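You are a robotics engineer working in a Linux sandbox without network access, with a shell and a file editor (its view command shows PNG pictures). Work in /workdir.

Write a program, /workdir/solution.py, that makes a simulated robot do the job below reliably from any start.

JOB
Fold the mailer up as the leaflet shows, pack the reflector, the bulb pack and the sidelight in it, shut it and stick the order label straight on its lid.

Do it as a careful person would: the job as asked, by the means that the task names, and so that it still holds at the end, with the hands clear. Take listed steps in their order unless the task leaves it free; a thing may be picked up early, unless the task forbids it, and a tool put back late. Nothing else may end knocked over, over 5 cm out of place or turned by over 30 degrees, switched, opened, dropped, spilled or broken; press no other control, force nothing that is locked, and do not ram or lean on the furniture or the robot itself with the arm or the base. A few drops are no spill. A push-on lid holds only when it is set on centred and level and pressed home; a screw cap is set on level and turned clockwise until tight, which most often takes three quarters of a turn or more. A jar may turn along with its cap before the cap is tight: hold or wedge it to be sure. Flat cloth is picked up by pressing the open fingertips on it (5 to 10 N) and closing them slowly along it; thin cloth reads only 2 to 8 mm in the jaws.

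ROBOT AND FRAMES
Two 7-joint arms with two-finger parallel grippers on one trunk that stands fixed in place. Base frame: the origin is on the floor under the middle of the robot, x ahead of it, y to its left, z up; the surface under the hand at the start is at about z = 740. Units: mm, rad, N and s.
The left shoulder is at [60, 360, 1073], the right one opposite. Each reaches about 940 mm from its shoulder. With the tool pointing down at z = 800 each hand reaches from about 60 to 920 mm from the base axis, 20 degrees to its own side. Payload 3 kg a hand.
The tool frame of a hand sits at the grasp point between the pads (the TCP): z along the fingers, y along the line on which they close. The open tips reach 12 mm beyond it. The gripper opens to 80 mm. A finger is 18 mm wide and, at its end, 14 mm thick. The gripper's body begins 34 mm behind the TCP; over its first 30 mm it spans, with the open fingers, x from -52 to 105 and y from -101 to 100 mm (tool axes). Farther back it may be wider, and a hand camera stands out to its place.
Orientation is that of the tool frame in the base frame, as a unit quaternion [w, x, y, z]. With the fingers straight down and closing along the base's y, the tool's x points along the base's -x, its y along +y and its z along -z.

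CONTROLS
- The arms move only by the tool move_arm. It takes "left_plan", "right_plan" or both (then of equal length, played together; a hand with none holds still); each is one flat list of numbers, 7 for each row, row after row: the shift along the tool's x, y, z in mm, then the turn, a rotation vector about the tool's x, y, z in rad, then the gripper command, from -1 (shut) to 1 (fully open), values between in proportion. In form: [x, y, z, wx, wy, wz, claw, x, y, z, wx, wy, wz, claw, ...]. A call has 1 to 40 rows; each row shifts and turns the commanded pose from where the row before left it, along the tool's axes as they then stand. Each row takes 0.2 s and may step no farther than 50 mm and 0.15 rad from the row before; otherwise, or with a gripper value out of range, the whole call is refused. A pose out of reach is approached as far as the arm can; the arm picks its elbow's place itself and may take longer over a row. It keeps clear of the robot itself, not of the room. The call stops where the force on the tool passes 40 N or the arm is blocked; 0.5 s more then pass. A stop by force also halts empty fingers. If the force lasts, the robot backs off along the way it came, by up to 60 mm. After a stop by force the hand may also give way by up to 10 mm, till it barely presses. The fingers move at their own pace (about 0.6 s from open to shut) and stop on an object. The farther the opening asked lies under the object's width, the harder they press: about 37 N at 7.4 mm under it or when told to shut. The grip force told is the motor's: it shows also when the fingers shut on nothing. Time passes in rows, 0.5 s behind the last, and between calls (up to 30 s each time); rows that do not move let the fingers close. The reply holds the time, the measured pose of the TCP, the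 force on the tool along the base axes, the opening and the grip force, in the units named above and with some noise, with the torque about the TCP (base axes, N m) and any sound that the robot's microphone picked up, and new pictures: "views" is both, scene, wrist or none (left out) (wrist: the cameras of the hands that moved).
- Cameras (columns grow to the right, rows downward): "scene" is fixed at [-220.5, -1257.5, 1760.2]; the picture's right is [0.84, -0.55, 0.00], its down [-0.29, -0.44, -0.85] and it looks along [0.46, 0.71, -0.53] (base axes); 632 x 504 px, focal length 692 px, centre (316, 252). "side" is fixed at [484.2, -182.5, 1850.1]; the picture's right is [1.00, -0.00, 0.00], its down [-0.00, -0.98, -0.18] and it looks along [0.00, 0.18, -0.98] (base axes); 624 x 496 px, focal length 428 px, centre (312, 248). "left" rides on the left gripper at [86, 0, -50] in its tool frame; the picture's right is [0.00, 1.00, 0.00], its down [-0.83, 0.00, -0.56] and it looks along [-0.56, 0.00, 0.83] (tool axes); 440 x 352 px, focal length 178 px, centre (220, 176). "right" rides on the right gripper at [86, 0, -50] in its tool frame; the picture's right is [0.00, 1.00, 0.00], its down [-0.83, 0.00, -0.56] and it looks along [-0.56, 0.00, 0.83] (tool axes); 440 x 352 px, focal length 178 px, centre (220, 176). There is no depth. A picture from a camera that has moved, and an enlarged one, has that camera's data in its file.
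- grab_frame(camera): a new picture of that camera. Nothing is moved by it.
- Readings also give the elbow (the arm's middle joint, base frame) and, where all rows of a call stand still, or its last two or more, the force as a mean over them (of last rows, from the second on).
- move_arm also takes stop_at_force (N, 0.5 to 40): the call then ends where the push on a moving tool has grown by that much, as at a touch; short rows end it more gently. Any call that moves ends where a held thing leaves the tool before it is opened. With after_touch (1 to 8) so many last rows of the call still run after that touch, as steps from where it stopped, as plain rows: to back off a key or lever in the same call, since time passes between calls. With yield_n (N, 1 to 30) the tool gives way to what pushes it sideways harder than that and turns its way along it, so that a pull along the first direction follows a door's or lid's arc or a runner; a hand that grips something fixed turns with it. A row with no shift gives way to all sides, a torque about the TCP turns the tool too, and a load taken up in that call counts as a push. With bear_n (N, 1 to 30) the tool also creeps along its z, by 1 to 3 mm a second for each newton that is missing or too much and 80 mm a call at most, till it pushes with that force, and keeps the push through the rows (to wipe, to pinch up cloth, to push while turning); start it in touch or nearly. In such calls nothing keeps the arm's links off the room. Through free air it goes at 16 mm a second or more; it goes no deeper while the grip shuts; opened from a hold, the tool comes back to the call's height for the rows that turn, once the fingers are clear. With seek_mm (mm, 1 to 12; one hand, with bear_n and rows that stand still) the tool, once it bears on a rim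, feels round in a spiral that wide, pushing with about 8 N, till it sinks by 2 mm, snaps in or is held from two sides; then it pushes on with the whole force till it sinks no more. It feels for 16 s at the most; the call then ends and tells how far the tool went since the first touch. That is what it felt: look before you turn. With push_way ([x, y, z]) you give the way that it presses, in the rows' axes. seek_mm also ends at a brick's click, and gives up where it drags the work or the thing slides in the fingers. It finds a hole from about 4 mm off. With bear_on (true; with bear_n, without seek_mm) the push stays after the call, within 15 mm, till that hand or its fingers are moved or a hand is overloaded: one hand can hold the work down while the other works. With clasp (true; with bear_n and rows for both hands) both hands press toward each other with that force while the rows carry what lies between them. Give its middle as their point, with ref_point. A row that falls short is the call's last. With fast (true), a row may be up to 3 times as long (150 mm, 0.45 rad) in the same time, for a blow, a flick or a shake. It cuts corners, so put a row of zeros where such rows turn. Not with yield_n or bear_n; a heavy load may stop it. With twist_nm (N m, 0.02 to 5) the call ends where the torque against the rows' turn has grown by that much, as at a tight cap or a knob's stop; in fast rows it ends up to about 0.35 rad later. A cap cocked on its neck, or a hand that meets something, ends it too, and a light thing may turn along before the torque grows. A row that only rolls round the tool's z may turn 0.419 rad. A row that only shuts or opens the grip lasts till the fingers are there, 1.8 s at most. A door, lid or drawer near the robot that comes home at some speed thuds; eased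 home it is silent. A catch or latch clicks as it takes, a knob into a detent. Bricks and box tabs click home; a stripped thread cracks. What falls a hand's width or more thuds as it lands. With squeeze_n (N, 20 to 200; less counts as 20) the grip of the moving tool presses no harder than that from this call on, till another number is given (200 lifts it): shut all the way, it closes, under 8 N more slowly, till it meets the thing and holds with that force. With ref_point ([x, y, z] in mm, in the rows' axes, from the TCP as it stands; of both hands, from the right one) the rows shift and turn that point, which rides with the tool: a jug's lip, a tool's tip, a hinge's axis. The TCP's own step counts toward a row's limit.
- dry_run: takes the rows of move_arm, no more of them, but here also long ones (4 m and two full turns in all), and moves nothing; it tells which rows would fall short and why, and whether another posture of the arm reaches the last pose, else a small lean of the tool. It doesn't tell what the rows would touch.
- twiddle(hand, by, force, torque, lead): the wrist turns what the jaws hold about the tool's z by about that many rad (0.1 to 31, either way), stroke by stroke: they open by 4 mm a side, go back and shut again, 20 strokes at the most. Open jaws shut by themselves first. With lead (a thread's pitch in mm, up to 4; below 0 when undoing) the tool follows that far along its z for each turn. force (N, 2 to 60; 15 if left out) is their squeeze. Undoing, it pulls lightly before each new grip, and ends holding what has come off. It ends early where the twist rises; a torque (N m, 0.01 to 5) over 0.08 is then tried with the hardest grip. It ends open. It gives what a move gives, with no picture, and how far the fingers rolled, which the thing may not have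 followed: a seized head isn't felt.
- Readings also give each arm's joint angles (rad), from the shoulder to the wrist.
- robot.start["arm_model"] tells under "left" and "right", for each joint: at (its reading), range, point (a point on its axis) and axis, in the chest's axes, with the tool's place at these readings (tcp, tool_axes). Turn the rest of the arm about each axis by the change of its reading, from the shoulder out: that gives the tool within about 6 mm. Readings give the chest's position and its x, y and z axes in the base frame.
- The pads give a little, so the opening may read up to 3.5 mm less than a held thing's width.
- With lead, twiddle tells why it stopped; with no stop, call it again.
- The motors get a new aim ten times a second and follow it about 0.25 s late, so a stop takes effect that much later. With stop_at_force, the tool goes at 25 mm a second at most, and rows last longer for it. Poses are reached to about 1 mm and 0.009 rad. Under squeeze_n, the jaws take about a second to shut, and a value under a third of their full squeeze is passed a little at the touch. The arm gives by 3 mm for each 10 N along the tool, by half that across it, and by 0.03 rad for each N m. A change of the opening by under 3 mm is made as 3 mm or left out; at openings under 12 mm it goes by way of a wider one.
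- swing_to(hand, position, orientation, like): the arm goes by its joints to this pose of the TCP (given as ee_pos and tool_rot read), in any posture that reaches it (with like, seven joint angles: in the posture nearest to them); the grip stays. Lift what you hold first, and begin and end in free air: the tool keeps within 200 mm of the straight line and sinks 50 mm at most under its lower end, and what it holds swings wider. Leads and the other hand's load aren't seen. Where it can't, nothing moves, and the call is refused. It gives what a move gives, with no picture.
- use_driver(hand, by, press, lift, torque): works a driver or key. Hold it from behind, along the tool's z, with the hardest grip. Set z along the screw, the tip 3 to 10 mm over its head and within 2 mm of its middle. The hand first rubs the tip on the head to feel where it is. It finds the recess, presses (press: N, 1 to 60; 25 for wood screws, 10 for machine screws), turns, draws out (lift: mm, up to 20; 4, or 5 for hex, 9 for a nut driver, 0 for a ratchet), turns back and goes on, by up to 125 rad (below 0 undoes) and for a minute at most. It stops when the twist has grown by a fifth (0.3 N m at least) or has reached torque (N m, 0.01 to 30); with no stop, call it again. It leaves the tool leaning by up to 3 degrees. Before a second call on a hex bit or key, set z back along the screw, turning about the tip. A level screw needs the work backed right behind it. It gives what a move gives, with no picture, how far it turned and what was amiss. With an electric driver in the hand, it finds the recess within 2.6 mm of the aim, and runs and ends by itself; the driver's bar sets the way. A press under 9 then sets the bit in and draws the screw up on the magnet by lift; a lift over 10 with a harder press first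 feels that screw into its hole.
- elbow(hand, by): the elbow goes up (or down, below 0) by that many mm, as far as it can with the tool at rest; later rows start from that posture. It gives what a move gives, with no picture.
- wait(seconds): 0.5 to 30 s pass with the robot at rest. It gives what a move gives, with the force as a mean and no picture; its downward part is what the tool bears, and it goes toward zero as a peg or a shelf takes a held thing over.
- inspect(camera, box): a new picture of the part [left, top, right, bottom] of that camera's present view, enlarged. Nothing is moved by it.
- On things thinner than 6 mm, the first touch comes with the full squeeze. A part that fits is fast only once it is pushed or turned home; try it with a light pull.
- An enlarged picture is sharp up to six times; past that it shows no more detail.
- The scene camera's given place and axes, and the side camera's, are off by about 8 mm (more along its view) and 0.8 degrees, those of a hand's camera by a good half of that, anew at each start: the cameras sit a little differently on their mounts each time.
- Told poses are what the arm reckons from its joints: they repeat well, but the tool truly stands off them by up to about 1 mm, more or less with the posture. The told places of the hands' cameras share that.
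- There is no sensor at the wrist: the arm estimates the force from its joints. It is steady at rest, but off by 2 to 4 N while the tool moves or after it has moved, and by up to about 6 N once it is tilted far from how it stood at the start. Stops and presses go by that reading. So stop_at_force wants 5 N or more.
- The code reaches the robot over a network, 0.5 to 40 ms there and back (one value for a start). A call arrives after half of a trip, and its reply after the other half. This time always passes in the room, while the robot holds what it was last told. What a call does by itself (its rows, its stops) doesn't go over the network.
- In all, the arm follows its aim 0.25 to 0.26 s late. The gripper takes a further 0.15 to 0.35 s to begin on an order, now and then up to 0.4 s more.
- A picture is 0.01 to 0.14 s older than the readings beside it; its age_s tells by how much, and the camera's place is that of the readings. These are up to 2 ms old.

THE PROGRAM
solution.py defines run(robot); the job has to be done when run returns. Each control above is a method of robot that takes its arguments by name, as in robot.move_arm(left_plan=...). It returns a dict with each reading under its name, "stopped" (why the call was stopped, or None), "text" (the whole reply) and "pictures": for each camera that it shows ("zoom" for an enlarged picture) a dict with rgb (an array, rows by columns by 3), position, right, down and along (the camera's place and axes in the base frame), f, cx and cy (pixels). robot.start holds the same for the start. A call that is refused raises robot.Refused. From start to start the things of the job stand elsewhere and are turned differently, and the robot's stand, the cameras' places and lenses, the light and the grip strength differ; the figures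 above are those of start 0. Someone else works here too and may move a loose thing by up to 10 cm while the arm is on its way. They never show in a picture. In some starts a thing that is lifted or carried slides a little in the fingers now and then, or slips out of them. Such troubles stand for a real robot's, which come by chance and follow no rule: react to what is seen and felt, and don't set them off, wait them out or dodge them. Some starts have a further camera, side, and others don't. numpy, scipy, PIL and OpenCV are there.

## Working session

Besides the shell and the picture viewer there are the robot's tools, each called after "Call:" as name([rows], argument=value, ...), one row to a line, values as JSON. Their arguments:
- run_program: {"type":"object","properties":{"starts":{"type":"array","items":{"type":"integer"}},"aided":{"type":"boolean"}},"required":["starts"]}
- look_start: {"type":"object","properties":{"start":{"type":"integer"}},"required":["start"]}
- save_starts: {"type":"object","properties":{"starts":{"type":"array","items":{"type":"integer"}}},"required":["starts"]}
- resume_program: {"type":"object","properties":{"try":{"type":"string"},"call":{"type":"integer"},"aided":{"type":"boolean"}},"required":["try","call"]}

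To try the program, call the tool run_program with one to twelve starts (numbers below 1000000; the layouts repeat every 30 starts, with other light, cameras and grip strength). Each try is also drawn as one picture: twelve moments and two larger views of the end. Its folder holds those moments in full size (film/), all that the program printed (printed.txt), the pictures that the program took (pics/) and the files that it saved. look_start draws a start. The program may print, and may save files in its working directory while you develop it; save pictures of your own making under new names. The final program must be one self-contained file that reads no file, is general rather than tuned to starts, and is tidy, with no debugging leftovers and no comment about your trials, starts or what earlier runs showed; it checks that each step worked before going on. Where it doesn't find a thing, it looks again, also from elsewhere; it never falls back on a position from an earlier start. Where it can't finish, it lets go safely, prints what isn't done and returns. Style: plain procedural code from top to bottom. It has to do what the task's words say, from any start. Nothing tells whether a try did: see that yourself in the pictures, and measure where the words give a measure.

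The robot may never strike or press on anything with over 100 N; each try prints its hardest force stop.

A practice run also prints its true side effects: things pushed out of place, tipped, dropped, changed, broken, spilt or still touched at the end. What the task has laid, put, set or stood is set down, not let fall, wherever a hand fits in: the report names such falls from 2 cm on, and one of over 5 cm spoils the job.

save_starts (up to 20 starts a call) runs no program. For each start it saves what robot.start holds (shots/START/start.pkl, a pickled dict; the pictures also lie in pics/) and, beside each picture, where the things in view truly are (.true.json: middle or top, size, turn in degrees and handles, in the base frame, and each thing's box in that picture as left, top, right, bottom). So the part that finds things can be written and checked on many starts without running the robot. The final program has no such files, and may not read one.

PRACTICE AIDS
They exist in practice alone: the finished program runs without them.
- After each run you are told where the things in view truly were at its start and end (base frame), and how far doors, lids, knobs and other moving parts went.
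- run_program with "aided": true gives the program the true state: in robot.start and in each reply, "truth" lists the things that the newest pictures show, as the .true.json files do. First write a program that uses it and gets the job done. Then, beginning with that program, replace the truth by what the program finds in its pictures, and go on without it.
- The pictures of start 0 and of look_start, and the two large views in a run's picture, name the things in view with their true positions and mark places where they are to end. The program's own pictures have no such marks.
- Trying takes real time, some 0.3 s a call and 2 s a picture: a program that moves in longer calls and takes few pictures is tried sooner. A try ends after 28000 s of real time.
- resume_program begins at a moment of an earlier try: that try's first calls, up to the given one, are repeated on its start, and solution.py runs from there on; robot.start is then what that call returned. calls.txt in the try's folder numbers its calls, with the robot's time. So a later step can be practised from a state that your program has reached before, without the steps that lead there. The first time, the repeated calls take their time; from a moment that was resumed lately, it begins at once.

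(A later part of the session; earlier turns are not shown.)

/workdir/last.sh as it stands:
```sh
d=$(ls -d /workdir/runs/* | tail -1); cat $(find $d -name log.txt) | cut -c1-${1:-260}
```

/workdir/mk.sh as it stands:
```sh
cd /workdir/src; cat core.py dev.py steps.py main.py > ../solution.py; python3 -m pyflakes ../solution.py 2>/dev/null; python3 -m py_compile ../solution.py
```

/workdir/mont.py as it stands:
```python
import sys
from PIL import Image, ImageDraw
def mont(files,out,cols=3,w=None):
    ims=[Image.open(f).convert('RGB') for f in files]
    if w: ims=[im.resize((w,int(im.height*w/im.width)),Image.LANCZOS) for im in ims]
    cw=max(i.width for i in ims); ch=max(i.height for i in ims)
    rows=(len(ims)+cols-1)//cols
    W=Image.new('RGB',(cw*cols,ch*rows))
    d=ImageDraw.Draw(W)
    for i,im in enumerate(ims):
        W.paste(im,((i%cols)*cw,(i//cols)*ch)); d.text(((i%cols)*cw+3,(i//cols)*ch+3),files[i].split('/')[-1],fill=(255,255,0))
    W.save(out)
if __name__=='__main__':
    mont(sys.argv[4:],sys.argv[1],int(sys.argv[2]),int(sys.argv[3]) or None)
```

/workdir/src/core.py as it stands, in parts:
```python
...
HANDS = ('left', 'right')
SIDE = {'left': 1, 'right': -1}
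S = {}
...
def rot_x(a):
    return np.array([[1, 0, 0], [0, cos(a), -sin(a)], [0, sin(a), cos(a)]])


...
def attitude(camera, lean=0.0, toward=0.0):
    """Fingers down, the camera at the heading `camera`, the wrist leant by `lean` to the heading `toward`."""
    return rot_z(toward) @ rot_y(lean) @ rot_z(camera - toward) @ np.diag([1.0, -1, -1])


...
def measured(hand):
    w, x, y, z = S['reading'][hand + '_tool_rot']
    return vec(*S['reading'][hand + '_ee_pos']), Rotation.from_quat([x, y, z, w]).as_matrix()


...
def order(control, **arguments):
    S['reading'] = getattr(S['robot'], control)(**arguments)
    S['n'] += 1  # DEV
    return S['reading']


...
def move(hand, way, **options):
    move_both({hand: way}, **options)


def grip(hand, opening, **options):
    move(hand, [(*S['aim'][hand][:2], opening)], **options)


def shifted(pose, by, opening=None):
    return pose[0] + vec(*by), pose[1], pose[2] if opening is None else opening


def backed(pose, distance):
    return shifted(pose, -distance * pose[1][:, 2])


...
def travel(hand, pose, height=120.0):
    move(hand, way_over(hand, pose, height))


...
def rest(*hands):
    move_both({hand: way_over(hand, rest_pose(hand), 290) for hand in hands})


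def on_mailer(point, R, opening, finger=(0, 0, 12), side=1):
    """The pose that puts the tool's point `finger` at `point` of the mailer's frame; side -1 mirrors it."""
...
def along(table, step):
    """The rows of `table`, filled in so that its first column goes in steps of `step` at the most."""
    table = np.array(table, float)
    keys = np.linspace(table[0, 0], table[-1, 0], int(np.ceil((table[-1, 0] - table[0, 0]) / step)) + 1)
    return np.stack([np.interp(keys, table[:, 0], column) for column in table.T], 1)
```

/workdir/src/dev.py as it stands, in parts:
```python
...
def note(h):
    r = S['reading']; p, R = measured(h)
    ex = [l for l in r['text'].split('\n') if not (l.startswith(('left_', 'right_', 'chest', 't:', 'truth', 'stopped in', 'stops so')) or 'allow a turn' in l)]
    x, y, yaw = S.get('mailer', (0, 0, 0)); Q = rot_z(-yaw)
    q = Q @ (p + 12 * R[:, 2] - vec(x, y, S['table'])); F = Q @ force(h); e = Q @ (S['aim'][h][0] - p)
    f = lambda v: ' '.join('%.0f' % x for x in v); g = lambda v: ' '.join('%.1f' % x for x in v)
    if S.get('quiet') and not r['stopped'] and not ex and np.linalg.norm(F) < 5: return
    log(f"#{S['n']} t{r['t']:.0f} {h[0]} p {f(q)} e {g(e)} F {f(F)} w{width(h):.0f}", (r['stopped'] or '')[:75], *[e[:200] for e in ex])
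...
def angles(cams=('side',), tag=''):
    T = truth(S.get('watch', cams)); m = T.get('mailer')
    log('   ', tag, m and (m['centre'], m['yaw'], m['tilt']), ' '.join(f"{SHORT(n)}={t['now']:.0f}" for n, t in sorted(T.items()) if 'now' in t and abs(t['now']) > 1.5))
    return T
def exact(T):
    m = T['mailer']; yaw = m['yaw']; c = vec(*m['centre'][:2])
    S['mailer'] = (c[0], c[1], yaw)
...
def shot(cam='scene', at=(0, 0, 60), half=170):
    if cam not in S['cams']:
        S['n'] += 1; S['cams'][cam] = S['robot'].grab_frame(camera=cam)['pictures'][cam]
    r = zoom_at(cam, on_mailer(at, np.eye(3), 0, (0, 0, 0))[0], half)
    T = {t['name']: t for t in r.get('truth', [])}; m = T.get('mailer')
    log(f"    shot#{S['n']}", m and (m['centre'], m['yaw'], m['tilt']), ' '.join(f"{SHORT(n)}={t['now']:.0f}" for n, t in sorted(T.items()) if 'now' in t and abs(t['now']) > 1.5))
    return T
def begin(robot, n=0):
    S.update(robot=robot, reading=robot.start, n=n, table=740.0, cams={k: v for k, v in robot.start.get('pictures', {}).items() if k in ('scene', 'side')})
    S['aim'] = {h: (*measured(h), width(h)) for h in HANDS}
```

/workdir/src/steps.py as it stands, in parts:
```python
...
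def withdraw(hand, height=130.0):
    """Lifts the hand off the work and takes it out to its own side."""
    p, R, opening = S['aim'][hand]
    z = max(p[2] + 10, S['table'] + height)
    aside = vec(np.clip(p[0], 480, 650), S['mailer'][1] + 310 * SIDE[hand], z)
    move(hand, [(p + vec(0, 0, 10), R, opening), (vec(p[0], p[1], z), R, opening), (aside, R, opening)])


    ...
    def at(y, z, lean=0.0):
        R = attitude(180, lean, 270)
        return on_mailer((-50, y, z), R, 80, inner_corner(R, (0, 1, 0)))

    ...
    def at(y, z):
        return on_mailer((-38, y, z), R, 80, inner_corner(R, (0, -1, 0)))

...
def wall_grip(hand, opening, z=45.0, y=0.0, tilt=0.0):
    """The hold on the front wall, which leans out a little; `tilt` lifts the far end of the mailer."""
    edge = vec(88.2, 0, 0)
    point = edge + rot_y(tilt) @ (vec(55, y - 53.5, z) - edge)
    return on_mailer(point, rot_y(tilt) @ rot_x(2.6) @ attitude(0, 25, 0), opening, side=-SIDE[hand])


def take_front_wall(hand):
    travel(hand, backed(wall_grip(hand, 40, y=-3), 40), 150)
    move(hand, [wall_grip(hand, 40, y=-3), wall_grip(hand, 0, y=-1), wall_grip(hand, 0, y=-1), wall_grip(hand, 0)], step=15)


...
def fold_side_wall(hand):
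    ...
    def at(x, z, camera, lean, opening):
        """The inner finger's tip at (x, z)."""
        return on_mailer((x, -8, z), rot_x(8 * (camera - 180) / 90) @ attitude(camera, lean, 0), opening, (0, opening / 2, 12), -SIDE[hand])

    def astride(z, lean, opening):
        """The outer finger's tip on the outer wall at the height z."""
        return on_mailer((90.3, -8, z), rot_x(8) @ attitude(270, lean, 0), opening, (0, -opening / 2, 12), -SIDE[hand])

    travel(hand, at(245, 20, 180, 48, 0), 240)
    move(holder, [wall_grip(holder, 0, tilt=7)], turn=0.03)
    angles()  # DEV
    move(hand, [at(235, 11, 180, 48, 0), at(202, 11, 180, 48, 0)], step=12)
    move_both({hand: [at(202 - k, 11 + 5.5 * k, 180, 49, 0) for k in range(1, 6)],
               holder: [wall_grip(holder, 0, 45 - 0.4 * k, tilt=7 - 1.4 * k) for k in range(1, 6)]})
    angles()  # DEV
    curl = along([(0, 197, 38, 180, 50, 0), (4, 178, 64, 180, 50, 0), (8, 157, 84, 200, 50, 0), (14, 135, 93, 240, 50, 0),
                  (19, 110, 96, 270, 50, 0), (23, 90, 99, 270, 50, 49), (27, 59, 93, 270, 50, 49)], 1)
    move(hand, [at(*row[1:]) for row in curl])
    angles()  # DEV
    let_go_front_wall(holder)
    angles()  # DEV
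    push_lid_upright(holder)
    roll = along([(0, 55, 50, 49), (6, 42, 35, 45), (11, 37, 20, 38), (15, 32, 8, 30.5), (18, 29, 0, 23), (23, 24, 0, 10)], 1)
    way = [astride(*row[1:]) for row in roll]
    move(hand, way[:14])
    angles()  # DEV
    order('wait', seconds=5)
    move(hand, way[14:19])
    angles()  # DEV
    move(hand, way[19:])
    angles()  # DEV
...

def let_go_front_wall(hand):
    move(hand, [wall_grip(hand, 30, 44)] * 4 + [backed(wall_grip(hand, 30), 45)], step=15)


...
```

Call:
resume_program(try="032_start14", call=146, aided=true)

```text
start 14: the program ran to its end; ended at 327 s after 15 calls; force stops 0; side effects: sp mailer flap is still touched; picture: runs/033_start14/film.png
truly, at the start (base frame, mm): mailer middle [422.0, -136.0, 741.0], turned 14.0 degrees; reflector middle [491.0, 263.0, 748.0], turned -117.0 degrees; mailer inside top [421.0, -132.0, 743.0], turned 14.0 degrees; bulb pack middle [568.0, 80.0, 748.0], turned 176.0 degrees; sidelight middle [398.0, 197.0, 748.0], turned -158.0 degrees; order label middle [354.0, -568.0, 816.0], turned -75.0 degrees; mailer front wall middle [441.0, -216.0, 741.0], turned to 0.0 degrees (shut 90.0, open 0.0); mailer left front ear middle [337.0, -241.0, 741.0], turned to -0.0 degrees (shut 90.0, open 0.0); mailer right front ear middle [545.0, -190.0, 741.0], turned to -0.0 degrees (shut 90.0, open 0.0); mailer left outer wall middle [305.0, -165.0, 741.0], turned to -0.0 degrees (shut 90.0, open 0.0); label feeder middle [406.0, -554.0, 777.0], turned -75.0 degrees; mailer left wall top middle [271.0, -173.0, 741.0], turned to -0.0 degrees (shut 90.0, open 0.0); mailer right outer wall middle [538.0, -108.0, 741.0], turned to -0.0 degrees (shut 90.0, open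 0.0); mailer left inner wall middle [238.0, -181.0, 741.0], turned to -0.0 degrees (shut 90.0, open 0.0); mailer right wall top middle [572.0, -99.0, 741.0], turned to -0.0 degrees (shut 90.0, open 0.0); mailer back wall middle [402.0, -55.0, 741.0], turned to -0.0 degrees (shut 90.0, open 0.0)
truly, at the end (base frame, mm): mailer middle [482.0, 0.0, 742.0], turned -89.0 degrees; reflector middle [519.0, 399.0, 748.0], turned -1.0 degrees; mailer inside top [486.0, 0.0, 743.0], turned -89.0 degrees; bulb pack middle [620.0, 299.0, 748.0], turned 180.0 degrees; sidelight middle [730.0, 300.0, 748.0], turned 178.0 degrees; order label middle [354.0, -568.0, 816.0], turned -75.0 degrees; mailer tuck flap middle [507.0, 1.0, 928.0], turned to 24.6 degrees (shut 90.0, open 0.0); mailer right front ear middle [451.0, -85.0, 773.0], turned to 89.2 degrees (shut 90.0, open 0.0); mailer right lid wing middle [528.0, -99.0, 854.0], turned to 0.0 degrees (shut 90.0, open 0.0); mailer lid middle [526.0, 1.0, 854.0], turned to 4.1 degrees (shut 90.0, open 0.0); mailer right back ear middle [511.0, -88.0, 771.0], turned to 80.8 degrees (shut 90.0, open 0.0); mailer right outer wall middle [483.0, -120.0, 742.0], turned to 0.2 degrees (shut 90.0, open 0.0); mailer front wall middle [427.0, -1.0, 773.0], turned to 85.3 degrees (shut 90.0, open 0.0); mailer left lid wing middle [525.0, 101.0, 854.0], turned to 0.0 degrees (shut 90.0, open 0.0); mailer right wall top middle [484.0, -155.0, 742.0], turned to -0.0 degrees (shut 90.0, open 0.0); mailer back wall middle [532.0, 1.0, 773.0], turned to 91.5 degrees (shut 90.0, open 0.0)
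truly, parts that move: mailer front wall turns from 90 (shut) to 0 (open) degrees: 0 at the start, 0 to 90.2 on the way, 85.3 at the end; mailer left front ear turns from 90 (shut) to 0 (open) degrees: -0 at the start, -0 to 90.6 on the way, 90.5 at the end; mailer right front ear turns from 90 (shut) to 0 (open) degrees: -0 at the start, -8.6 to 157.9 on the way, 89.2 at the end; mailer left outer wall turns from 90 (shut) to 0 (open) degrees: -0 at the start, -0 to 0.5 on the way, 0.3 at the end; mailer left wall top turns from 90 (shut) to 0 (open) degrees: -0 at the start, -0.3 to -0 on the way, -0.3 at the end; mailer right outer wall turns from 90 (shut) to 0 (open) degrees: -0 at the start, -0.2 to 0.4 on the way, 0.2 at the end; mailer left inner wall turns from 90 (shut) to 0 (open) degrees: -0 at the start, -0 to 0.3 on the way, 0.3 at the end; mailer right wall top turns from 90 (shut) to 0 (open) degrees: -0 at the start, -0 to -0 on the way, -0 at the end
```

```bash
cd /workdir; sh last.sh 700
```

```text
#147 t322 r p 79 -8 21 e -0.2 -0.1 -0.1 F 1 0 -1 w23 
     ([482.0, 1.0, 742.0], -89.0, 0) bw=92 fw=85 l=4 rbe=81 rfe=94 tf=25
#150 t323 r p 85 -7 21 e 0.1 -0.8 -0.3 F 0 -1 -0 w9 
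     ([482.0, 1.0, 742.0], -89.0, 0) bw=92 fw=85 l=4 rbe=81 rfe=92 tf=25
#153 t324 r p 85 -8 21 e -0.1 -0.3 -0.4 F 0 -1 -0 w3 
     ([482.0, 0.0, 741.0], -89.0, 0) bw=92 fw=85 l=4 rbe=81 rfe=89 tf=25
['stopped', 'text', 't', 'left_ee_pos', 'left_tool_rot', 'left_contact_force', 'left_mean force', 'left_wrist_torque', 'left_width', 'left_grip_force', 'left_joint angles', 'left_elbow', 'right_ee_pos', 'right_tool_rot', 'right_contact_force', 'right_mean force', 'right_wrist_torque', 'right_width', 'right_grip_force', 'right_joint angles', 'right_elbow', "right joints allow a turn about the tool's z of", 'chest position', 'chest axes', 'truth', 'pictures']
#156 t325 r p 85 -8 21 e -0.0 -0.3 -0.4 F -0 -1 -0 w16 
     ([482.0, 0.0, 741.0], -89.0, 0) bw=92 fw=85 l=4 rbe=81 rfe=89 tf=25
.0, -0.5]
right_mean force: [-1.39, 0.05, -0.46]
right_wrist_torque: [0.0, -0.04, -0.02]
right_width: 15.6
right_grip_force: 0.0
right_joint angles: [1.127, 0.51, -0.405, 2.423, 0.583, 0.171, 0.208]
right_elbow: [184.0, -174.9, 1311.9]
right joints allow a turn about the tool's z of: [2.094, -5.061]
chest position: [0.2, -0.0, 1072.9]
chest axes: [[1.0, 0.0, 0.0], [0.0, 1.0, 0.0], [0.0, 0.0, 1.0]]
#159 t327 r p 85 -18 90 e 0.1 0.1 -0.1 F 0 -0 -2 w22 
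     ([482.0, 0.0, 742.0], -89.0, 0) bw=92 fw=85 l=4 rbe=81 rfe=89 tf=25
```

```bash
cd /workdir; sed -n '103,150p' runs/032_start14/calls.txt | cut -c1-60 | paste - <(sed -n '103,150p' runs/033_start14/calls.txt | cut -c1-60) | column -t | awk '{print $1,$2,$4,"|",$5,$6,$8}' | paste - - ; head -3 runs/033_start14/calls.txt
```

```text
1 2.3 s move_arm
2 2.4 s grab_frame
3 2.4 s grab_framebash: column: command not found
```

View /workdir/runs/033_start14/film.png

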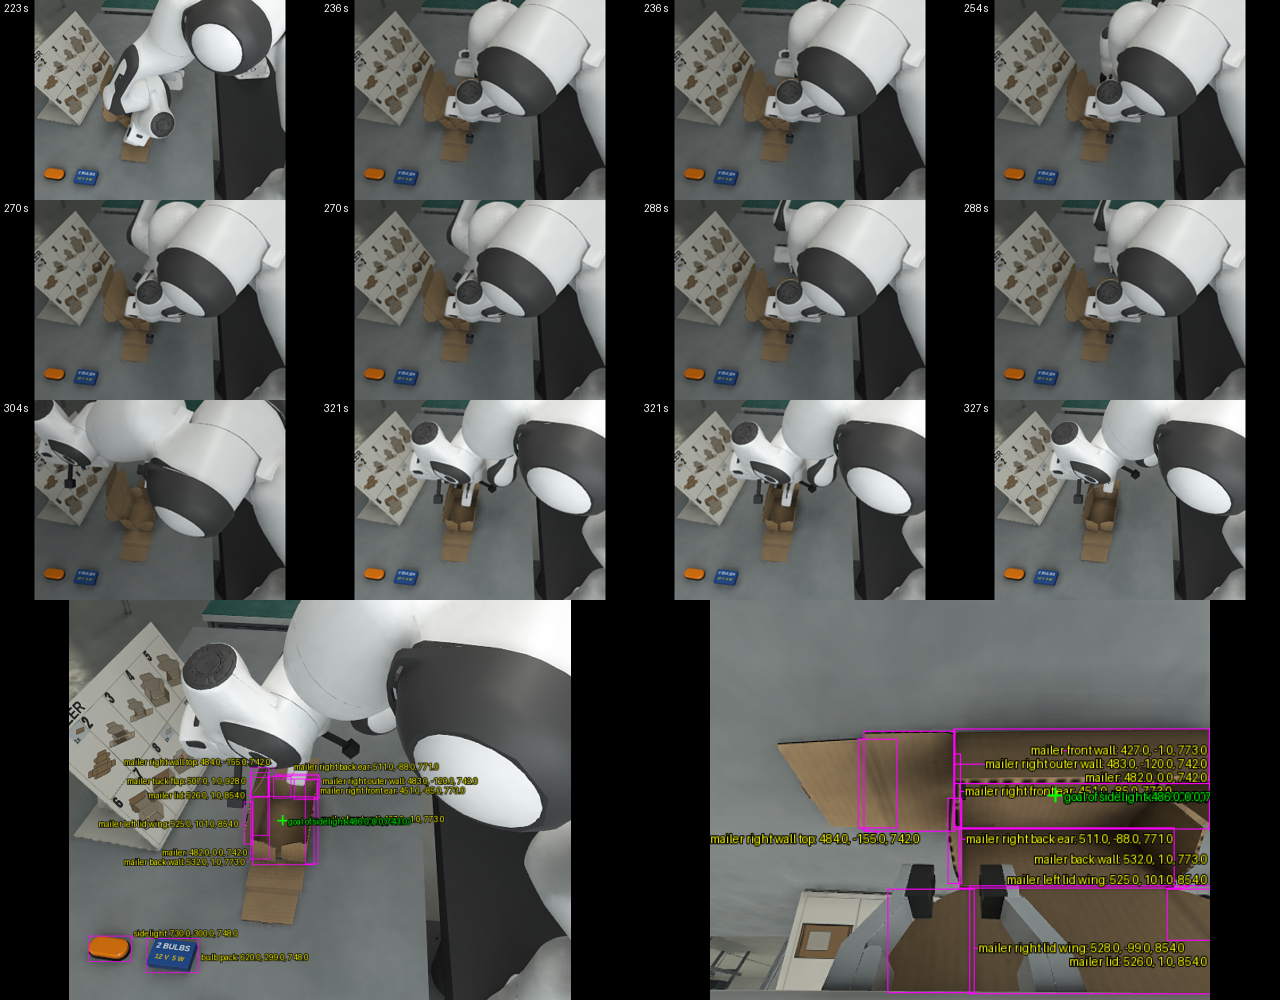

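```bash
cd /workdir; ls runs/033_start14 runs/033_start14/pics | tr '\n' ' ' | cut -c1-1500; echo; for r in 032 033; do sed -n '104,150p' runs/${r}_start14/calls.txt | awk '{printf "%s:%s:%s ", $1,$2,substr($4,1,1)}'; echo; done; cat runs/033_start14/printed.txt | head
```

```text
runs/033_start14: calls.txt film film.png log.txt pics printed.txt solution.py  runs/033_start14/pics: 192_side.json 192_side.png 193_right.json 193_right.png 195_side.json 195_side.png 196_right.json 196_right.png 198_side.json 198_side.png 199_right.json 199_right.png 201_side.json 201_side.png 202_right.json 202_right.png 204_side.json 204_side.png 205_right.json 205_right.png 

104:222.7:g 105:225.4:m 106:226.2:m 107:229.9:m 108:232.4:m 109:235.7:m 110:239.4:m 111:245.1:m 112:245.1:g 113:253.6:w 114:255.8:m 115:255.8:g 116:260.5:m 117:261.9:m 118:269.6:m 119:269.6:g 120:278.2:w 121:280.3:m 122:280.3:g 123:282.9:m 124:287.6:m 125:289.1:m 126:289.1:g 127:289.2:g 128:290.7:m 129:292.2:m 130:292.3:g 131:292.3:g 132:298.4:m 133:298.5:g 134:298.5:g 135:301.9:m 136:301.9:g 137:301.9:g 138:304.7:m 139:309.2:m 140:309.2:g 141:309.3:g 142:313.2:m 143:313.2:g 144:313.3:g 145:318.8:w 146:320.9:m 147:320.9:g 148:320.9:g 149:322.5:m 150:322.5:g 
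104:222.7:g 105:225.4:m 106:226.2:m 107:229.9:m 108:232.4:m 109:235.7:m 110:239.4:m 111:245.1:m 112:245.1:g 113:253.6:w 114:255.8:m 115:255.8:g 116:260.5:m 117:261.9:m 118:269.6:m 119:269.6:g 120:278.2:w 121:280.3:m 122:280.3:g 123:282.9:m 124:287.6:m 125:289.1:m 126:289.1:g 127:289.2:g 128:290.7:m 129:292.2:m 130:292.3:g 131:292.3:g 132:298.4:m 133:298.5:g 134:298.5:g 135:301.5:m 136:301.5:g 137:301.5:g 138:304.3:m 139:308.8:m 140:308.8:g 141:308.9:g 142:312.9:m 143:312.9:g 144:312.9:g 145:318.5:w 146:320.1:m 147:321.5:m 148:321.5:g 149:321.5:g 150:322.9:m 
```

```bash
cd /workdir; cat > src/main.py <<'EOF'


def run(robot):
    begin(robot, 125); S['mailer'] = (479, 0, -90); S['watch'] = ('side', 'right')
    note('left'); note('right'); angles()
    S['cams'].pop('left', 0); shot('left', (-55, -52, 50), 40)
    shot('right', (100, 0, 20), 150)
EOF
sh mk.sh
```

```text
(no output)
```

Call:
resume_program(try="033_start14", call=125, aided=true)

```text
start 14: the program ran to its end; ended at 289 s after 6 calls; force stops 0; side effects: sp mailer front is still touched; picture: runs/034_start14/film.png
truly, at the start (base frame, mm): mailer middle [422.0, -136.0, 741.0], turned 14.0 degrees; reflector middle [491.0, 263.0, 748.0], turned -117.0 degrees; mailer inside top [421.0, -132.0, 743.0], turned 14.0 degrees; bulb pack middle [568.0, 80.0, 748.0], turned 176.0 degrees; sidelight middle [398.0, 197.0, 748.0], turned -158.0 degrees; order label middle [354.0, -568.0, 816.0], turned -75.0 degrees; mailer front wall middle [441.0, -216.0, 741.0], turned to 0.0 degrees (shut 90.0, open 0.0); mailer left front ear middle [337.0, -241.0, 741.0], turned to -0.0 degrees (shut 90.0, open 0.0); mailer right front ear middle [545.0, -190.0, 741.0], turned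 to -0.0 degrees (shut 90.0, open 0.0); mailer left outer wall middle [305.0, -165.0, 741.0], turned to -0.0 degrees (shut 90.0, open 0.0); label feeder middle [406.0, -554.0, 777.0], turned -75.0 degrees; mailer left wall top middle [271.0, -173.0, 741.0], turned to -0.0 degrees (shut 90.0, open 0.0); mailer right outer wall middle [538.0, -108.0, 741.0], turned to -0.0 degrees (shut 90.0, open 0.0); mailer left inner wall middle [238.0, -181.0, 741.0], turned to -0.0 degrees (shut 90.0, open 0.0); mailer right wall top middle [572.0, -99.0, 741.0], turned to -0.0 degrees (shut 90.0, open 0.0); mailer back wall middle [402.0, -55.0, 741.0], turned to -0.0 degrees (shut 90.0, open 0.0)
truly, at the end (base frame, mm): mailer middle [480.0, 1.0, 752.0], turned -90.0 degrees; reflector middle [519.0, 399.0, 748.0], turned -1.0 degrees; mailer inside top [484.0, 1.0, 754.0], turned -90.0 degrees; bulb pack middle [620.0, 299.0, 748.0], turned 180.0 degrees; sidelight middle [730.0, 300.0, 748.0], turned 178.0 degrees; order label middle [354.0, -568.0, 816.0], turned -75.0 degrees; mailer left front ear middle [450.0, 88.0, 773.0], turned to 90.6 degrees (shut 90.0, open 0.0); mailer front wall middle [427.0, 4.0, 783.0], turned to 87.2 degrees (shut 90.0, open 0.0); mailer right inner wall middle [481.0, -187.0, 775.0], turned to 0.4 degrees (shut 90.0, open 0.0); mailer left outer wall middle [480.0, 120.0, 742.0], turned to 6.4 degrees (shut 90.0, open 0.0); mailer right wall top middle [481.0, -153.0, 770.0], turned to 0.4 degrees (shut 90.0, open 0.0); mailer left back ear middle [522.0, 92.0, 778.0], turned to 83.0 degrees (shut 90.0, open 0.0); mailer left wall top middle [480.0, 155.0, 741.0], turned to 0.3 degrees (shut 90.0, open 0.0); mailer right outer wall middle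 [481.0, -119.0, 766.0], turned to 0.4 degrees (shut 90.0, open 0.0); mailer back wall middle [544.0, 4.0, 781.0], turned to 67.1 degrees (shut 90.0, open 0.0); mailer left inner wall middle [480.0, 189.0, 742.0], turned to 0.3 degrees (shut 90.0, open 0.0)
truly, parts that move: mailer front wall turns from 90 (shut) to 0 (open) degrees: 0 at the start, 0 to 90.2 on the way, 87.2 at the end; mailer left front ear turns from 90 (shut) to 0 (open) degrees: -0 at the start, -0 to 90.6 on the way, 90.6 at the end; mailer right front ear turns from 90 (shut) to 0 (open) degrees: -0 at the start, -8.6 to 157.9 on the way, 93.8 at the end; mailer left outer wall turns from 90 (shut) to 0 (open) degrees: -0 at the start, -0 to 6.4 on the way, 6.4 at the end; mailer left wall top turns from 90 (shut) to 0 (open) degrees: -0 at the start, -0.3 to 0.3 on the way, 0.3 at the end; mailer right outer wall turns from 90 (shut) to 0 (open) degrees: -0 at the start, -0 to 0.4 on the way, 0.4 at the end; mailer left inner wall turns from 90 (shut) to 0 (open) degrees: -0 at the start, -0 to 0.3 on the way, 0.3 at the end; mailer right wall top turns from 90 (shut) to 0 (open) degrees: -0 at the start, -0 to 0.4 on the way, 0.4 at the end
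```

```bash
cd /workdir; sh last.sh 700;  d=runs/$(ls runs | tail -1)/pics; ls $d | grep zoom.png | tail -2
```

```text
#125 t289 l p -60 -52 49 e 0.0 0.0 0.0 F -0 -0 2 w3 
#125 t289 r p 244 -8 18 e 0.0 0.0 0.0 F -2 -0 1 w0 
     ([480.0, 1.0, 752.0], -90.0, 7) bw=67 fw=87 lbe=83 lfe=91 low=6 rfe=94
    shot#129 ([480.0, 1.0, 752.0], -90.0, 7) bw=67 fw=87 lbe=83 lfe=91 low=6 rfe=94
    shot#131 ([480.0, 1.0, 752.0], -90.0, 7) bw=67 fw=87 lbe=83 lfe=91 low=6 rfe=94
171_zoom.png
173_zoom.png
```

```bash
cd /workdir; cat > src/main.py <<'EOF'


def run(robot):
    begin(robot, 147); S['mailer'] = (479, 0, -90); S['watch'] = ('side', 'right')
    S['aim']['left'] = (*measured('left'), 0)
    hand = 'right'
    def astride(z, lean, opening):
        return on_mailer((90.3, -8, z), rot_x(8) @ attitude(270, lean, 0), opening, (0, -opening / 2, 12), -SIDE[hand])
    move(hand, [astride(21, 0, 23)], step=2); angles()
    move(hand, [astride(21, 0, g) for g in (20, 17, 14, 10)]); angles()
    grip(hand, 0); angles()
    grip(hand, 16); angles()
    move(hand, [backed(S['aim'][hand], 70)[:2] + (22,)], step=15); angles()
EOF
sh mk.sh
```

```text
(no output)
```

Call:
resume_program(try="032_start14", call=147, aided=true)

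```text
start 14: the program ran to its end; ended at 327 s after 15 calls; force stops 0; side effects: sp mailer flap is still touched; picture: runs/035_start14/film.png
truly, at the start (base frame, mm): mailer middle [422.0, -136.0, 741.0], turned 14.0 degrees; reflector middle [491.0, 263.0, 748.0], turned -117.0 degrees; mailer inside top [421.0, -132.0, 743.0], turned 14.0 degrees; bulb pack middle [568.0, 80.0, 748.0], turned 176.0 degrees; sidelight middle [398.0, 197.0, 748.0], turned -158.0 degrees; order label middle [354.0, -568.0, 816.0], turned -75.0 degrees; mailer front wall middle [441.0, -216.0, 741.0], turned to 0.0 degrees (shut 90.0, open 0.0); mailer left front ear middle [337.0, -241.0, 741.0], turned to -0.0 degrees (shut 90.0, open 0.0); mailer right front ear middle [545.0, -190.0, 741.0], turned to -0.0 degrees (shut 90.0, open 0.0); mailer left outer wall middle [305.0, -165.0, 741.0], turned to -0.0 degrees (shut 90.0, open 0.0); label feeder middle [406.0, -554.0, 777.0], turned -75.0 degrees; mailer left wall top middle [271.0, -173.0, 741.0], turned to -0.0 degrees (shut 90.0, open 0.0); mailer right outer wall middle [538.0, -108.0, 741.0], turned to -0.0 degrees (shut 90.0, open 0.0); mailer left inner wall middle [238.0, -181.0, 741.0], turned to -0.0 degrees (shut 90.0, open 0.0); mailer right wall top middle [572.0, -99.0, 741.0], turned to -0.0 degrees (shut 90.0, open 0.0); mailer back wall middle [402.0, -55.0, 741.0], turned to -0.0 degrees (shut 90.0, open 0.0)
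truly, at the end (base frame, mm): mailer middle [481.0, 0.0, 741.0], turned -89.0 degrees; reflector middle [519.0, 399.0, 748.0], turned -1.0 degrees; mailer inside top [485.0, 0.0, 743.0], turned -89.0 degrees; bulb pack middle [620.0, 299.0, 748.0], turned 180.0 degrees; sidelight middle [730.0, 300.0, 748.0], turned 178.0 degrees; order label middle [354.0, -568.0, 816.0], turned -75.0 degrees; mailer tuck flap middle [507.0, 1.0, 928.0], turned to 24.6 degrees (shut 90.0, open 0.0); mailer right front ear middle [451.0, -86.0, 773.0], turned to 89.2 degrees (shut 90.0, open 0.0); mailer right lid wing middle [528.0, -99.0, 854.0], turned to 0.0 degrees (shut 90.0, open 0.0); mailer lid middle [526.0, 1.0, 854.0], turned to 4.2 degrees (shut 90.0, open 0.0); mailer right back ear middle [511.0, -88.0, 771.0], turned to 80.8 degrees (shut 90.0, open 0.0); mailer right outer wall middle [483.0, -120.0, 742.0], turned to 0.2 degrees (shut 90.0, open 0.0); mailer front wall middle [427.0, -1.0, 773.0], turned to 85.2 degrees (shut 90.0, open 0.0); mailer left lid wing middle [525.0, 101.0, 854.0], turned to 0.0 degrees (shut 90.0, open 0.0); mailer right wall top middle [484.0, -155.0, 742.0], turned to -0.0 degrees (shut 90.0, open 0.0); mailer back wall middle [532.0, 1.0, 773.0], turned to 91.5 degrees (shut 90.0, open 0.0)
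truly, parts that move: mailer front wall turns from 90 (shut) to 0 (open) degrees: 0 at the start, 0 to 85.4 on the way, 85.2 at the end; mailer left front ear turns from 90 (shut) to 0 (open) degrees: -0 at the start, -0 to -0 on the way, -0 at the end; mailer right front ear turns from 90 (shut) to 0 (open) degrees: -0 at the start, -0 to 93.7 on the way, 89.2 at the end; mailer left outer wall turns from 90 (shut) to 0 (open) degrees: -0 at the start, -0 to -0 on the way, -0 at the end; mailer left wall top turns from 90 (shut) to 0 (open) degrees: -0 at the start, -0 to -0 on the way, -0 at the end; mailer right outer wall turns from 90 (shut) to 0 (open) degrees: -0 at the start, -0 to 0.2 on the way, 0.2 at the end; mailer left inner wall turns from 90 (shut) to 0 (open) degrees: -0 at the start, -0 to -0 on the way, -0 at the end; mailer right wall top turns from 90 (shut) to 0 (open) degrees: -0 at the start, -0 to -0 on the way, -0 at the end
```

```bash
cd /workdir; sh last.sh 700
```

```text
#148 t322 r p 79 -8 21 e -0.4 -0.4 0.1 F 1 0 -1 w23 
     ([482.0, 1.0, 742.0], -89.0, 0) bw=92 fw=85 l=4 rbe=81 rfe=94 tf=25
#151 t323 r p 86 -7 21 e -0.3 -0.6 -0.1 F 0 -0 -1 w9 
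     ([482.0, 1.0, 742.0], -89.0, 0) bw=92 fw=85 l=4 rbe=81 rfe=92 tf=25
#154 t324 r p 86 -7 21 e -0.2 -0.6 -0.2 F 0 -0 -1 w3 
     ([481.0, 0.0, 741.0], -89.0, 0) bw=92 fw=85 l=4 rbe=81 rfe=89 tf=25
#157 t325 r p 86 -7 21 e -0.2 -0.6 -0.3 F -0 -1 -1 w16 
     ([481.0, 0.0, 741.0], -89.0, 0) bw=92 fw=85 l=4 rbe=81 rfe=89 tf=25
#160 t327 r p 85 -18 90 e 0.0 0.4 0.1 F 1 -0 -2 w22 
     ([481.0, 0.0, 742.0], -89.0, 0) bw=92 fw=85 l=4 rbe=81 rfe=89 tf=25
```

```bash
cd /workdir; ls runs/033_start14/film runs/032_start14/film; python3 - <<'EOF'
import json,glob
for r in ('033','032'):
  for f in sorted(glob.glob(f'/workdir/runs/{r}_start14/film/*.json'))[:2]: print(f, open(f).read()[:300])
EOF
d=runs/033_start14/film; python3 mont.py tmp/a.png 2 500 $(ls $d/*scene*.png 2>/dev/null | sed -n '2p;5p;7p;9p')
```

```text
runs/032_start14/film:
00_223s.png
01_236s.png
02_236s.png
03_254s.png
04_270s.png
05_270s.png
06_288s.png
07_288s.png
08_305s.png
09_321s.png
10_321s.png
11_335s.png

runs/033_start14/film:
00_223s.png
01_236s.png
02_236s.png
03_254s.png
04_270s.png
05_270s.png
06_288s.png
07_288s.png
08_304s.png
09_321s.png
10_321s.png
11_327s.pngTraceback (most recent call last):
  File "/workdir/mont.py", line 14, in <module>
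    mont(sys.argv[4:],sys.argv[1],int(sys.argv[2]),int(sys.argv[3]) or None)
    ~~~~^^^^^^^^^^^^^^^^^^^^^^^^^^^^^^^^^^^^^^^^^^^^^^^^^^^^^^^^^^^^^^^^^^^^
  File "/workdir/mont.py", line 6, in mont
    cw=max(i.width for i in ims); ch=max(i.height for i in ims)
ValueError: max() iterable argument is empty
```

```bash
cd /workdir; a=runs/032_start14/film; b=runs/033_start14/film; python3 mont.py tmp/a.png 3 400 $a/01_236s.png $a/07_288s.png $a/08_305s.png $b/01_236s.png $b/07_288s.png $b/08_304s.png
```

```text
(no output)
```

View /workdir/tmp/a.png

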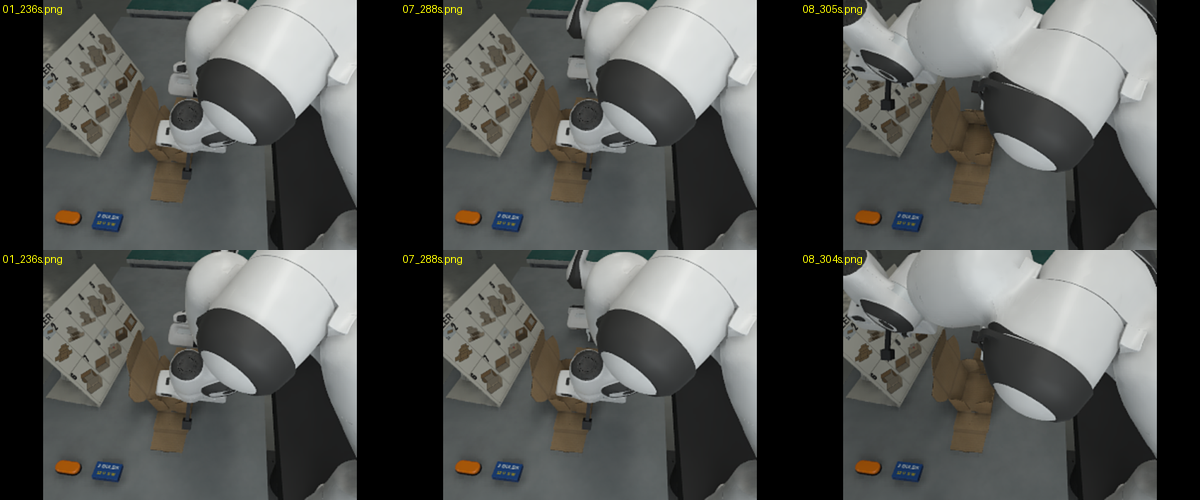

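```bash
cd /workdir; python3 - <<'EOF'
s=open('src/steps.py').read()
a=s.index("    roll = along([(0, 55, 50, 49)"); b=s.index("def let_go_front_wall")
s=s[:a]+'''    roll = along([(0, 55, 50, 49), (6, 42, 35, 45), (11, 37, 20, 38), (15, 32, 8, 30.5), (18, 29, 0, 23)], 1)
    way = [astride(*row[1:]) for row in roll]
    move(hand, way[:14])
    order('wait', seconds=5)
    move(hand, way[14:])
    for z in (21, 19.5, 18):
        clicks = S['clicks']
        move(hand, [astride(z, 0, 22)], step=2)
        angles()  # DEV
        move(hand, [astride(z, 0, opening) for opening in (19, 16, 13, 10)])
        angles()  # DEV
        grip(hand, 0)
        angles()  # DEV
        grip(hand, 16)
        angles()  # DEV
        if S['clicks'] > clicks:
            break
    move(hand, [backed(S['aim'][hand], 70)[:2] + (22,)], step=15)
    move(holder, [shifted(S['aim'][holder], (20, 0, 70))])
    angles()  # DEV


'''+s[b:]
s=s.replace('''    travel(hand, at(245, 20, 180, 48, 0), 240)
    move(holder, [wall_grip(holder, 0, tilt=7)], turn=0.03)
''','''    if not S.pop('skip', 0):  # DEV
      travel(hand, at(245, 20, 180, 48, 0), 240)
      move(holder, [wall_grip(holder, 0, tilt=7)], turn=0.03)
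''')
open('src/steps.py','w').write(s)
s=open('src/core.py').read()
s=s.replace("    S['n'] += 1  # DEV\n","    S['clicks'] += 'click' in S['reading']['text']\n    S['n'] += 1  # DEV\n")
open('src/core.py','w').write(s)
s=open('src/dev.py').read()
s=s.replace("S.update(robot=robot,","S.update(clicks=0, robot=robot,")
open('src/dev.py','w').write(s)
EOF
cat > src/main.py <<'EOF'


def run(robot):
    begin(robot, 125); S['mailer'] = (479, 0, -90); S['skip'] = 1
    S['aim']['left'] = (*measured('left'), 0)
    S['watch'] = ('side', 'right')
    fold_side_wall('right')
    withdraw('left', 250)
    exact(angles())
    take_front_wall('right')
    S['watch'] = ('side', 'left')
    fold_side_wall('left')
    rest(*HANDS); angles(); shot('scene')
EOF
sh mk.sh
```

```text
(no output)
```

Call:
resume_program(try="034_start14", call=125, aided=true)

```text
start 14: the program ran to its end; ended at 407 s after 109 calls; force stops 0; side effects: none; picture: runs/036_start14/film.png
truly, at the start (base frame, mm): mailer middle [422.0, -136.0, 741.0], turned 14.0 degrees; reflector middle [491.0, 263.0, 748.0], turned -117.0 degrees; mailer inside top [421.0, -132.0, 743.0], turned 14.0 degrees; bulb pack middle [568.0, 80.0, 748.0], turned 176.0 degrees; sidelight middle [398.0, 197.0, 748.0], turned -158.0 degrees; order label middle [354.0, -568.0, 816.0], turned -75.0 degrees; mailer front wall middle [441.0, -216.0, 741.0], turned to 0.0 degrees (shut 90.0, open 0.0); mailer left front ear middle [337.0, -241.0, 741.0], turned to -0.0 degrees (shut 90.0, open 0.0); mailer right front ear middle [545.0, -190.0, 741.0], turned to -0.0 degrees (shut 90.0, open 0.0); mailer left outer wall middle [305.0, -165.0, 741.0], turned to -0.0 degrees (shut 90.0, open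 0.0); label feeder middle [406.0, -554.0, 777.0], turned -75.0 degrees; mailer left wall top middle [271.0, -173.0, 741.0], turned to -0.0 degrees (shut 90.0, open 0.0); mailer right outer wall middle [538.0, -108.0, 741.0], turned to -0.0 degrees (shut 90.0, open 0.0); mailer left inner wall middle [238.0, -181.0, 741.0], turned to -0.0 degrees (shut 90.0, open 0.0); mailer right wall top middle [572.0, -99.0, 741.0], turned to -0.0 degrees (shut 90.0, open 0.0); mailer back wall middle [402.0, -55.0, 741.0], turned to -0.0 degrees (shut 90.0, open 0.0)
truly, at the end (base frame, mm): mailer middle [474.0, -1.0, 741.0], turned -91.0 degrees; reflector middle [519.0, 399.0, 748.0], turned -1.0 degrees; mailer inside top [478.0, -2.0, 743.0], turned -91.0 degrees; bulb pack middle [620.0, 299.0, 748.0], turned 180.0 degrees; sidelight middle [730.0, 300.0, 748.0], turned 178.0 degrees; order label middle [354.0, -568.0, 816.0], turned -75.0 degrees; label feeder middle [406.0, -554.0, 777.0], turned -75.0 degrees; mailer right lid wing middle [520.0, -103.0, 854.0], turned to 0.0 degrees (shut 90.0, open 0.0); mailer left lid wing middle [524.0, 98.0, 854.0], turned to 0.0 degrees (shut 90.0, open 0.0); mailer right wall top middle [472.0, -87.0, 805.0], turned to 87.1 degrees (shut 90.0, open 0.0); mailer left wall top middle [476.0, 84.0, 804.0], turned to 90.5 degrees (shut 90.0, open 0.0); mailer right outer wall middle [472.0, -90.0, 773.0], turned to 89.6 degrees (shut 90.0, open 0.0); mailer left outer wall middle [476.0, 87.0, 773.0], turned to 89.6 degrees (shut 90.0, open 0.0); mailer left inner wall middle [476.0, 80.0, 774.0], turned to 88.8 degrees (shut 90.0, open 0.0); mailer tuck flap middle [506.0, -2.0, 929.0], turned to 23.9 degrees (shut 90.0, open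 0.0); mailer lid middle [522.0, -2.0, 854.0], turned to 3.4 degrees (shut 90.0, open 0.0)
truly, parts that move: mailer front wall turns from 90 (shut) to 0 (open) degrees: 0 at the start, 0 to 89.4 on the way, 89.4 at the end; mailer left front ear turns from 90 (shut) to 0 (open) degrees: -0 at the start, -0 to 90.6 on the way, 89.4 at the end; mailer right front ear turns from 90 (shut) to 0 (open) degrees: -0 at the start, -0 to 94.1 on the way, 89.4 at the end; mailer left outer wall turns from 90 (shut) to 0 (open) degrees: -0 at the start, -0 to 90.4 on the way, 89.6 at the end; mailer left wall top turns from 90 (shut) to 0 (open) degrees: -0 at the start, -0 to 98.2 on the way, 90.5 at the end; mailer right outer wall turns from 90 (shut) to 0 (open) degrees: -0 at the start, -0 to 90.5 on the way, 89.6 at the end; mailer left inner wall turns from 90 (shut) to 0 (open) degrees: -0 at the start, -0 to 108 on the way, 88.8 at the end; mailer right wall top turns from 90 (shut) to 0 (open) degrees: -0 at the start, -0 to 97.9 on the way, 87.1 at the end
```

```bash
cd /workdir; sh last.sh 200;  d=runs/$(ls runs | tail -1)/pics; ls $d | grep zoom.png | tail -1
```

```text
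     ([480.0, 1.0, 752.0], -90.0, 7) bw=67 fw=87 lbe=83 lfe=91 low=6 rfe=94
#128 t290 r p 202 -8 11 e 0.2 0.4 -0.1 F -0 -0 0 w0 
#129 t292 r p 197 -8 39 e -0.2 -0.5 -0.1 F -0 -0 -0 w0 
#129 t292 l p -56 -53 45 e 0.8 -0.2 -1.9 F -2 1 6 w3 
     ([479.0, 2.0, 742.0], -90.0, 0) bw=67 fw=87 lbe=83 lfe=90 rbe=81 rfe=94 riw=8 row=17 rwt=9
#132 t298 r p 76 -5 74 e -1.0 -0.5 -0.0 F 0 -1 1 w48 
     ([479.0, 2.0, 742.0], -90.0, 0) fw=88 lbe=83 lfe=90 rbe=90 rfe=94 riw=12 row=90 rwt=36
#135 t301 l p -75 -56 85 e 0.8 0.6 0.3 F -0 -1 -0 w30 
     ([478.0, 2.0, 741.0], -90.0, 0) bw=67 fw=88 lbe=83 lfe=90 rbe=90 rfe=94 riw=10 row=90 rwt=37
#138 t304 l p -17 185 239 e 1.9 -0.2 1.1 F -1 -1 1 w0 
#139 t309 l p -17 44 188 e 1.7 -0.1 0.4 F -1 1 1 w0 
     ([476.0, 12.0, 742.0], -90.0, 0) bw=90 fw=85 l=5 rbe=90 rfe=94 riw=7 row=90 rwt=30 tf=25
#142 t313 r p 73 -8 39 e 0.4 -1.0 -0.9 F -2 -2 4 w33 
#144 t320 r p 79 -8 29 e -0.2 -0.5 -0.1 F 2 1 1 w23 
#145 t322 r p 79 -8 28 e -0.0 -0.3 -7.2 F 5 -5 18 w19 
     ([474.0, 1.0, 741.0], -88.0, 0) bw=90 fw=86 l=4 rbe=90 rfe=90 riw=80 row=90 rwt=85 tf=25
#148 t324 r p 85 -8 23 e 0.5 0.4 -1.7 F 0 -0 0 w10 stopped in row 4 (right hand): the held thing left the tool; the commanded  heard: click
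#149 t325 r p 85 -8 22 e 0.7 0.1 -1.4 F 1 -1 5 w10 
     ([476.0, 0.0, 741.0], -90.0, 0) bw=90 fw=88 l=4 rbe=90 rfe=89 riw=94 row=90 rwt=86 tf=25
#152 t327 r p 85 -8 22 e 0.5 0.0 -1.4 F -0 -1 5 w9 
     ([476.0, 0.0, 742.0], -90.0, 0) bw=90 fw=88 l=5 rbe=90 rfe=89 riw=93 row=90 rwt=87 tf=25
#155 t328 r p 85 -8 22 e 0.4 0.2 -1.4 F 1 -0 -0 w16 
     ([476.0, 0.0, 741.0], -90.0, 0) bw=90 fw=88 l=5 rbe=89 rfe=89 riw=92 row=90 rwt=87 tf=25
#158 t330 r p 86 -18 90 e -0.3 -0.2 0.0 F 1 -2 0 w22 
#159 t331 l p -17 64 258 e 1.6 -0.1 0.5 F 1 -2 0 w0 
     ([476.0, 0.0, 741.0], -90.0, 0) bw=90 fw=88 lfe=90 l=4 rbe=89 rfe=89 riw=92 row=90 rwt=87 tf=25
#162 t334 l p -305 62 268 e 0.2 1.6 0.2 F -0 -2 1 w0 
     ([476.0, 0.0, 741.0], -90.0, 0) bw=90 fw=88 l=4 rbe=89 rfe=89 riw=92 row=90 rwt=87 tf=25
#165 t338 r p 72 -59 81 e 0.1 0.4 0.5 F -0 -2 0 w40 
#166 t340 r p 54 -53 45 e 0.6 -0.1 -0.4 F -1 -1 0 w3 
#167 t348 l p -245 -10 19 e 0.3 1.9 1.3 F 1 -0 2 w0 
#168 t349 r p 61 -53 50 e -0.1 -0.2 -0.8 F -2 -0 4 w3 
     ([477.0, -3.0, 753.0], -90.0, 7) bw=90 fw=88 l=3 rbe=89 rfe=89 riw=92 row=90 rwt=87
#171 t351 l p -202 -9 11 e 0.3 1.5 0.4 F -1 -1 2 w0 
#172 t352 l p -197 -10 37 e 0.4 1.9 1.2 F -1 -1 0 w0 
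#172 t352 r p 55 -53 46 e -0.2 -0.2 -2.8 F -2 -2 9 w3 
     ([477.0, -2.0, 743.0], -90.0, 1) bw=90 fw=89 liw=8 low=16 lwt=9 rbe=89 rfe=89 riw=92 row=90 rwt=87
#175 t359 l p -76 -6 75 e 1.8 0.4 -0.0 F -4 -2 4 w49 
     ([477.0, -3.0, 743.0], -90.0, 2) fw=89 lbe=90 lfe=90 liw=12 low=90 lwt=36 rfe=89 riw=92 row=90 rwt=87
#178 t362 r p 74 -56 85 e -0.0 0.7 0.3 F -2 -1 -0 w30 
     ([475.0, -5.0, 741.0], -90.0, 0) fw=89 lbe=90 lfe=90 liw=10 low=90 lwt=35 rfe=89 riw=92 row=90 rwt=87
#181 t364 r p 15 184 240 e 0.1 0.8 -0.3 F 0 -0 0 w0 
#182 t369 r p 15 44 188 e -0.4 0.4 -0.2 F 2 1 1 w0 
     ([473.0, -13.0, 742.0], -90.0, 0) bw=90 fw=89 lbe=90 lfe=90 liw=7 low=90 lwt=28 l=5 tf=25
#185 t373 l p -74 -9 39 e 0.3 -0.1 -0.2 F 1 -2 3 w34 
#187 t381 l p -79 -8 29 e 0.7 0.4 -0.1 F 1 1 2 w23 
#188 t382 l p -79 -8 29 e 0.4 0.2 -6.2 F -0 -0 1 w16 stopped in row 4 (left hand): the held thing left the tool; the commanded p
#189 t384 l p -79 -7 22 e 0.1 -0.6 -1.3 F -1 -1 6 w22 
     ([473.0, 0.0, 741.0], -92.0, 0) bw=90 fw=89 lbe=89 lfe=89 liw=76 low=89 lwt=89 l=5 tf=25
#192 t385 l p -83 -8 23 e -1.9 -0.3 -2.4 F 6 -0 6 w16 
     ([474.0, 1.0, 742.0], -91.0, 0) bw=90 fw=89 lbe=89 lfe=89 liw=94 low=89 lwt=77 l=5 tf=25
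#195 t386 l p -84 -8 24 e -1.7 -0.3 -2.5 F 5 0 6 w16 
     ([474.0, 1.0, 742.0], -91.0, 0) bw=90 fw=89 lbe=89 lfe=89 liw=95 low=89 lwt=76 l=5 tf=25
#198 t388 l p -84 -7 24 e -1.5 -0.8 -2.9 F 1 -0 -0 w16 
     ([473.0, 1.0, 741.0], -91.0, 0) bw=90 fw=89 lbe=89 lfe=89 liw=97 low=89 lwt=74 l=5 tf=25
#201 t389 l p -81 -7 24 e 1.9 -0.9 -4.1 F -7 -1 11 w22 
     ([473.0, 1.0, 741.0], -91.0, 0) bw=90 fw=89 lbe=90 lfe=90 liw=98 low=90 lwt=73 l=5 tf=25
#204 t391 l p -85 -8 24 e -0.6 -0.6 -4.5 F 0 0 -1 w9 stopped in row 4 (left hand): the held thing left the tool; the commanded p
#205 t392 l p -85 -8 24 e -0.6 -0.5 -4.4 F -2 -2 10 w9 
     ([474.0, 0.0, 742.0], -91.0, 0) bw=90 fw=89 lbe=90 lfe=90 liw=108 low=90 lwt=72 l=5 tf=25
#208 t393 l p -85 -8 24 e -0.6 -0.5 -4.4 F -2 -2 10 w9 
     ([474.0, 0.0, 742.0], -91.0, 0) bw=90 fw=89 lbe=90 lfe=90 liw=108 low=90 lwt=72 l=5 tf=25
#211 t394 l p -85 -8 24 e -0.3 -0.4 -4.4 F -0 0 -1 w16 
     ([474.0, 0.0, 741.0], -91.0, 0) bw=90 fw=89 lbe=90 lfe=90 liw=102 low=90 lwt=77 l=5 tf=25
#214 t396 l p -81 -7 22 e 1.5 -0.9 -4.0 F -8 -1 10 w22  heard: click
     ([474.0, 0.0, 741.0], -91.0, 0) bw=90 fw=89 lbe=90 lfe=90 liw=90 low=90 lwt=89 l=5 tf=25
#217 t397 l p -83 -7 22 e -2.4 -0.8 -4.0 F 1 -1 9 w10 
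     ([470.0, -3.0, 743.0], -93.0, 1) bw=90 fw=89 lbe=90 lfe=90 liw=89 low=90 lwt=91 l=4 tf=25
#220 t399 l p -84 -7 22 e -1.5 -0.9 -3.8 F -0 -1 9 w9 
     ([473.0, -2.0, 742.0], -91.0, 0) bw=90 fw=89 lbe=89 lfe=89 liw=89 low=90 lwt=91 l=5 tf=25
#223 t401 l p -84 -7 22 e -1.5 -0.6 -3.9 F -0 0 -0 w16 
     ([473.0, -2.0, 741.0], -91.0, 0) bw=90 fw=89 lbe=89 lfe=89 liw=89 low=90 lwt=90 l=5 tf=25
#226 t402 l p -85 -17 87 e 0.1 -0.5 0.5 F -0 0 -2 w22 
#227 t403 r p 16 63 259 e -0.5 1.1 -0.7 F -1 -1 -1 w0 
     ([473.0, -2.0, 741.0], -91.0, 0) bw=90 fw=89 lbe=89 lfe=89 liw=89 low=90 lwt=90 l=4 tf=25
#230 t407 l p -401 -6 278 e 0.7 0.1 0.5 F 0 -1 -1 w80 
#230 t407 r p 400 -7 278 e -0.3 1.4 0.5 F 0 -1 1 w80 
     ([474.0, -1.0, 741.0], -91.0, 0) lfe=89 low=90 lwt=90 rbe=89 rfe=89 riw=92 row=90 rwt=87
    shot#234 ([474.0, -1.0, 741.0], -91.0, 0) lfe=89 low=90 lwt=90 rfe=89 riw=92 row=90 rwt=87
283_zoom.png
```

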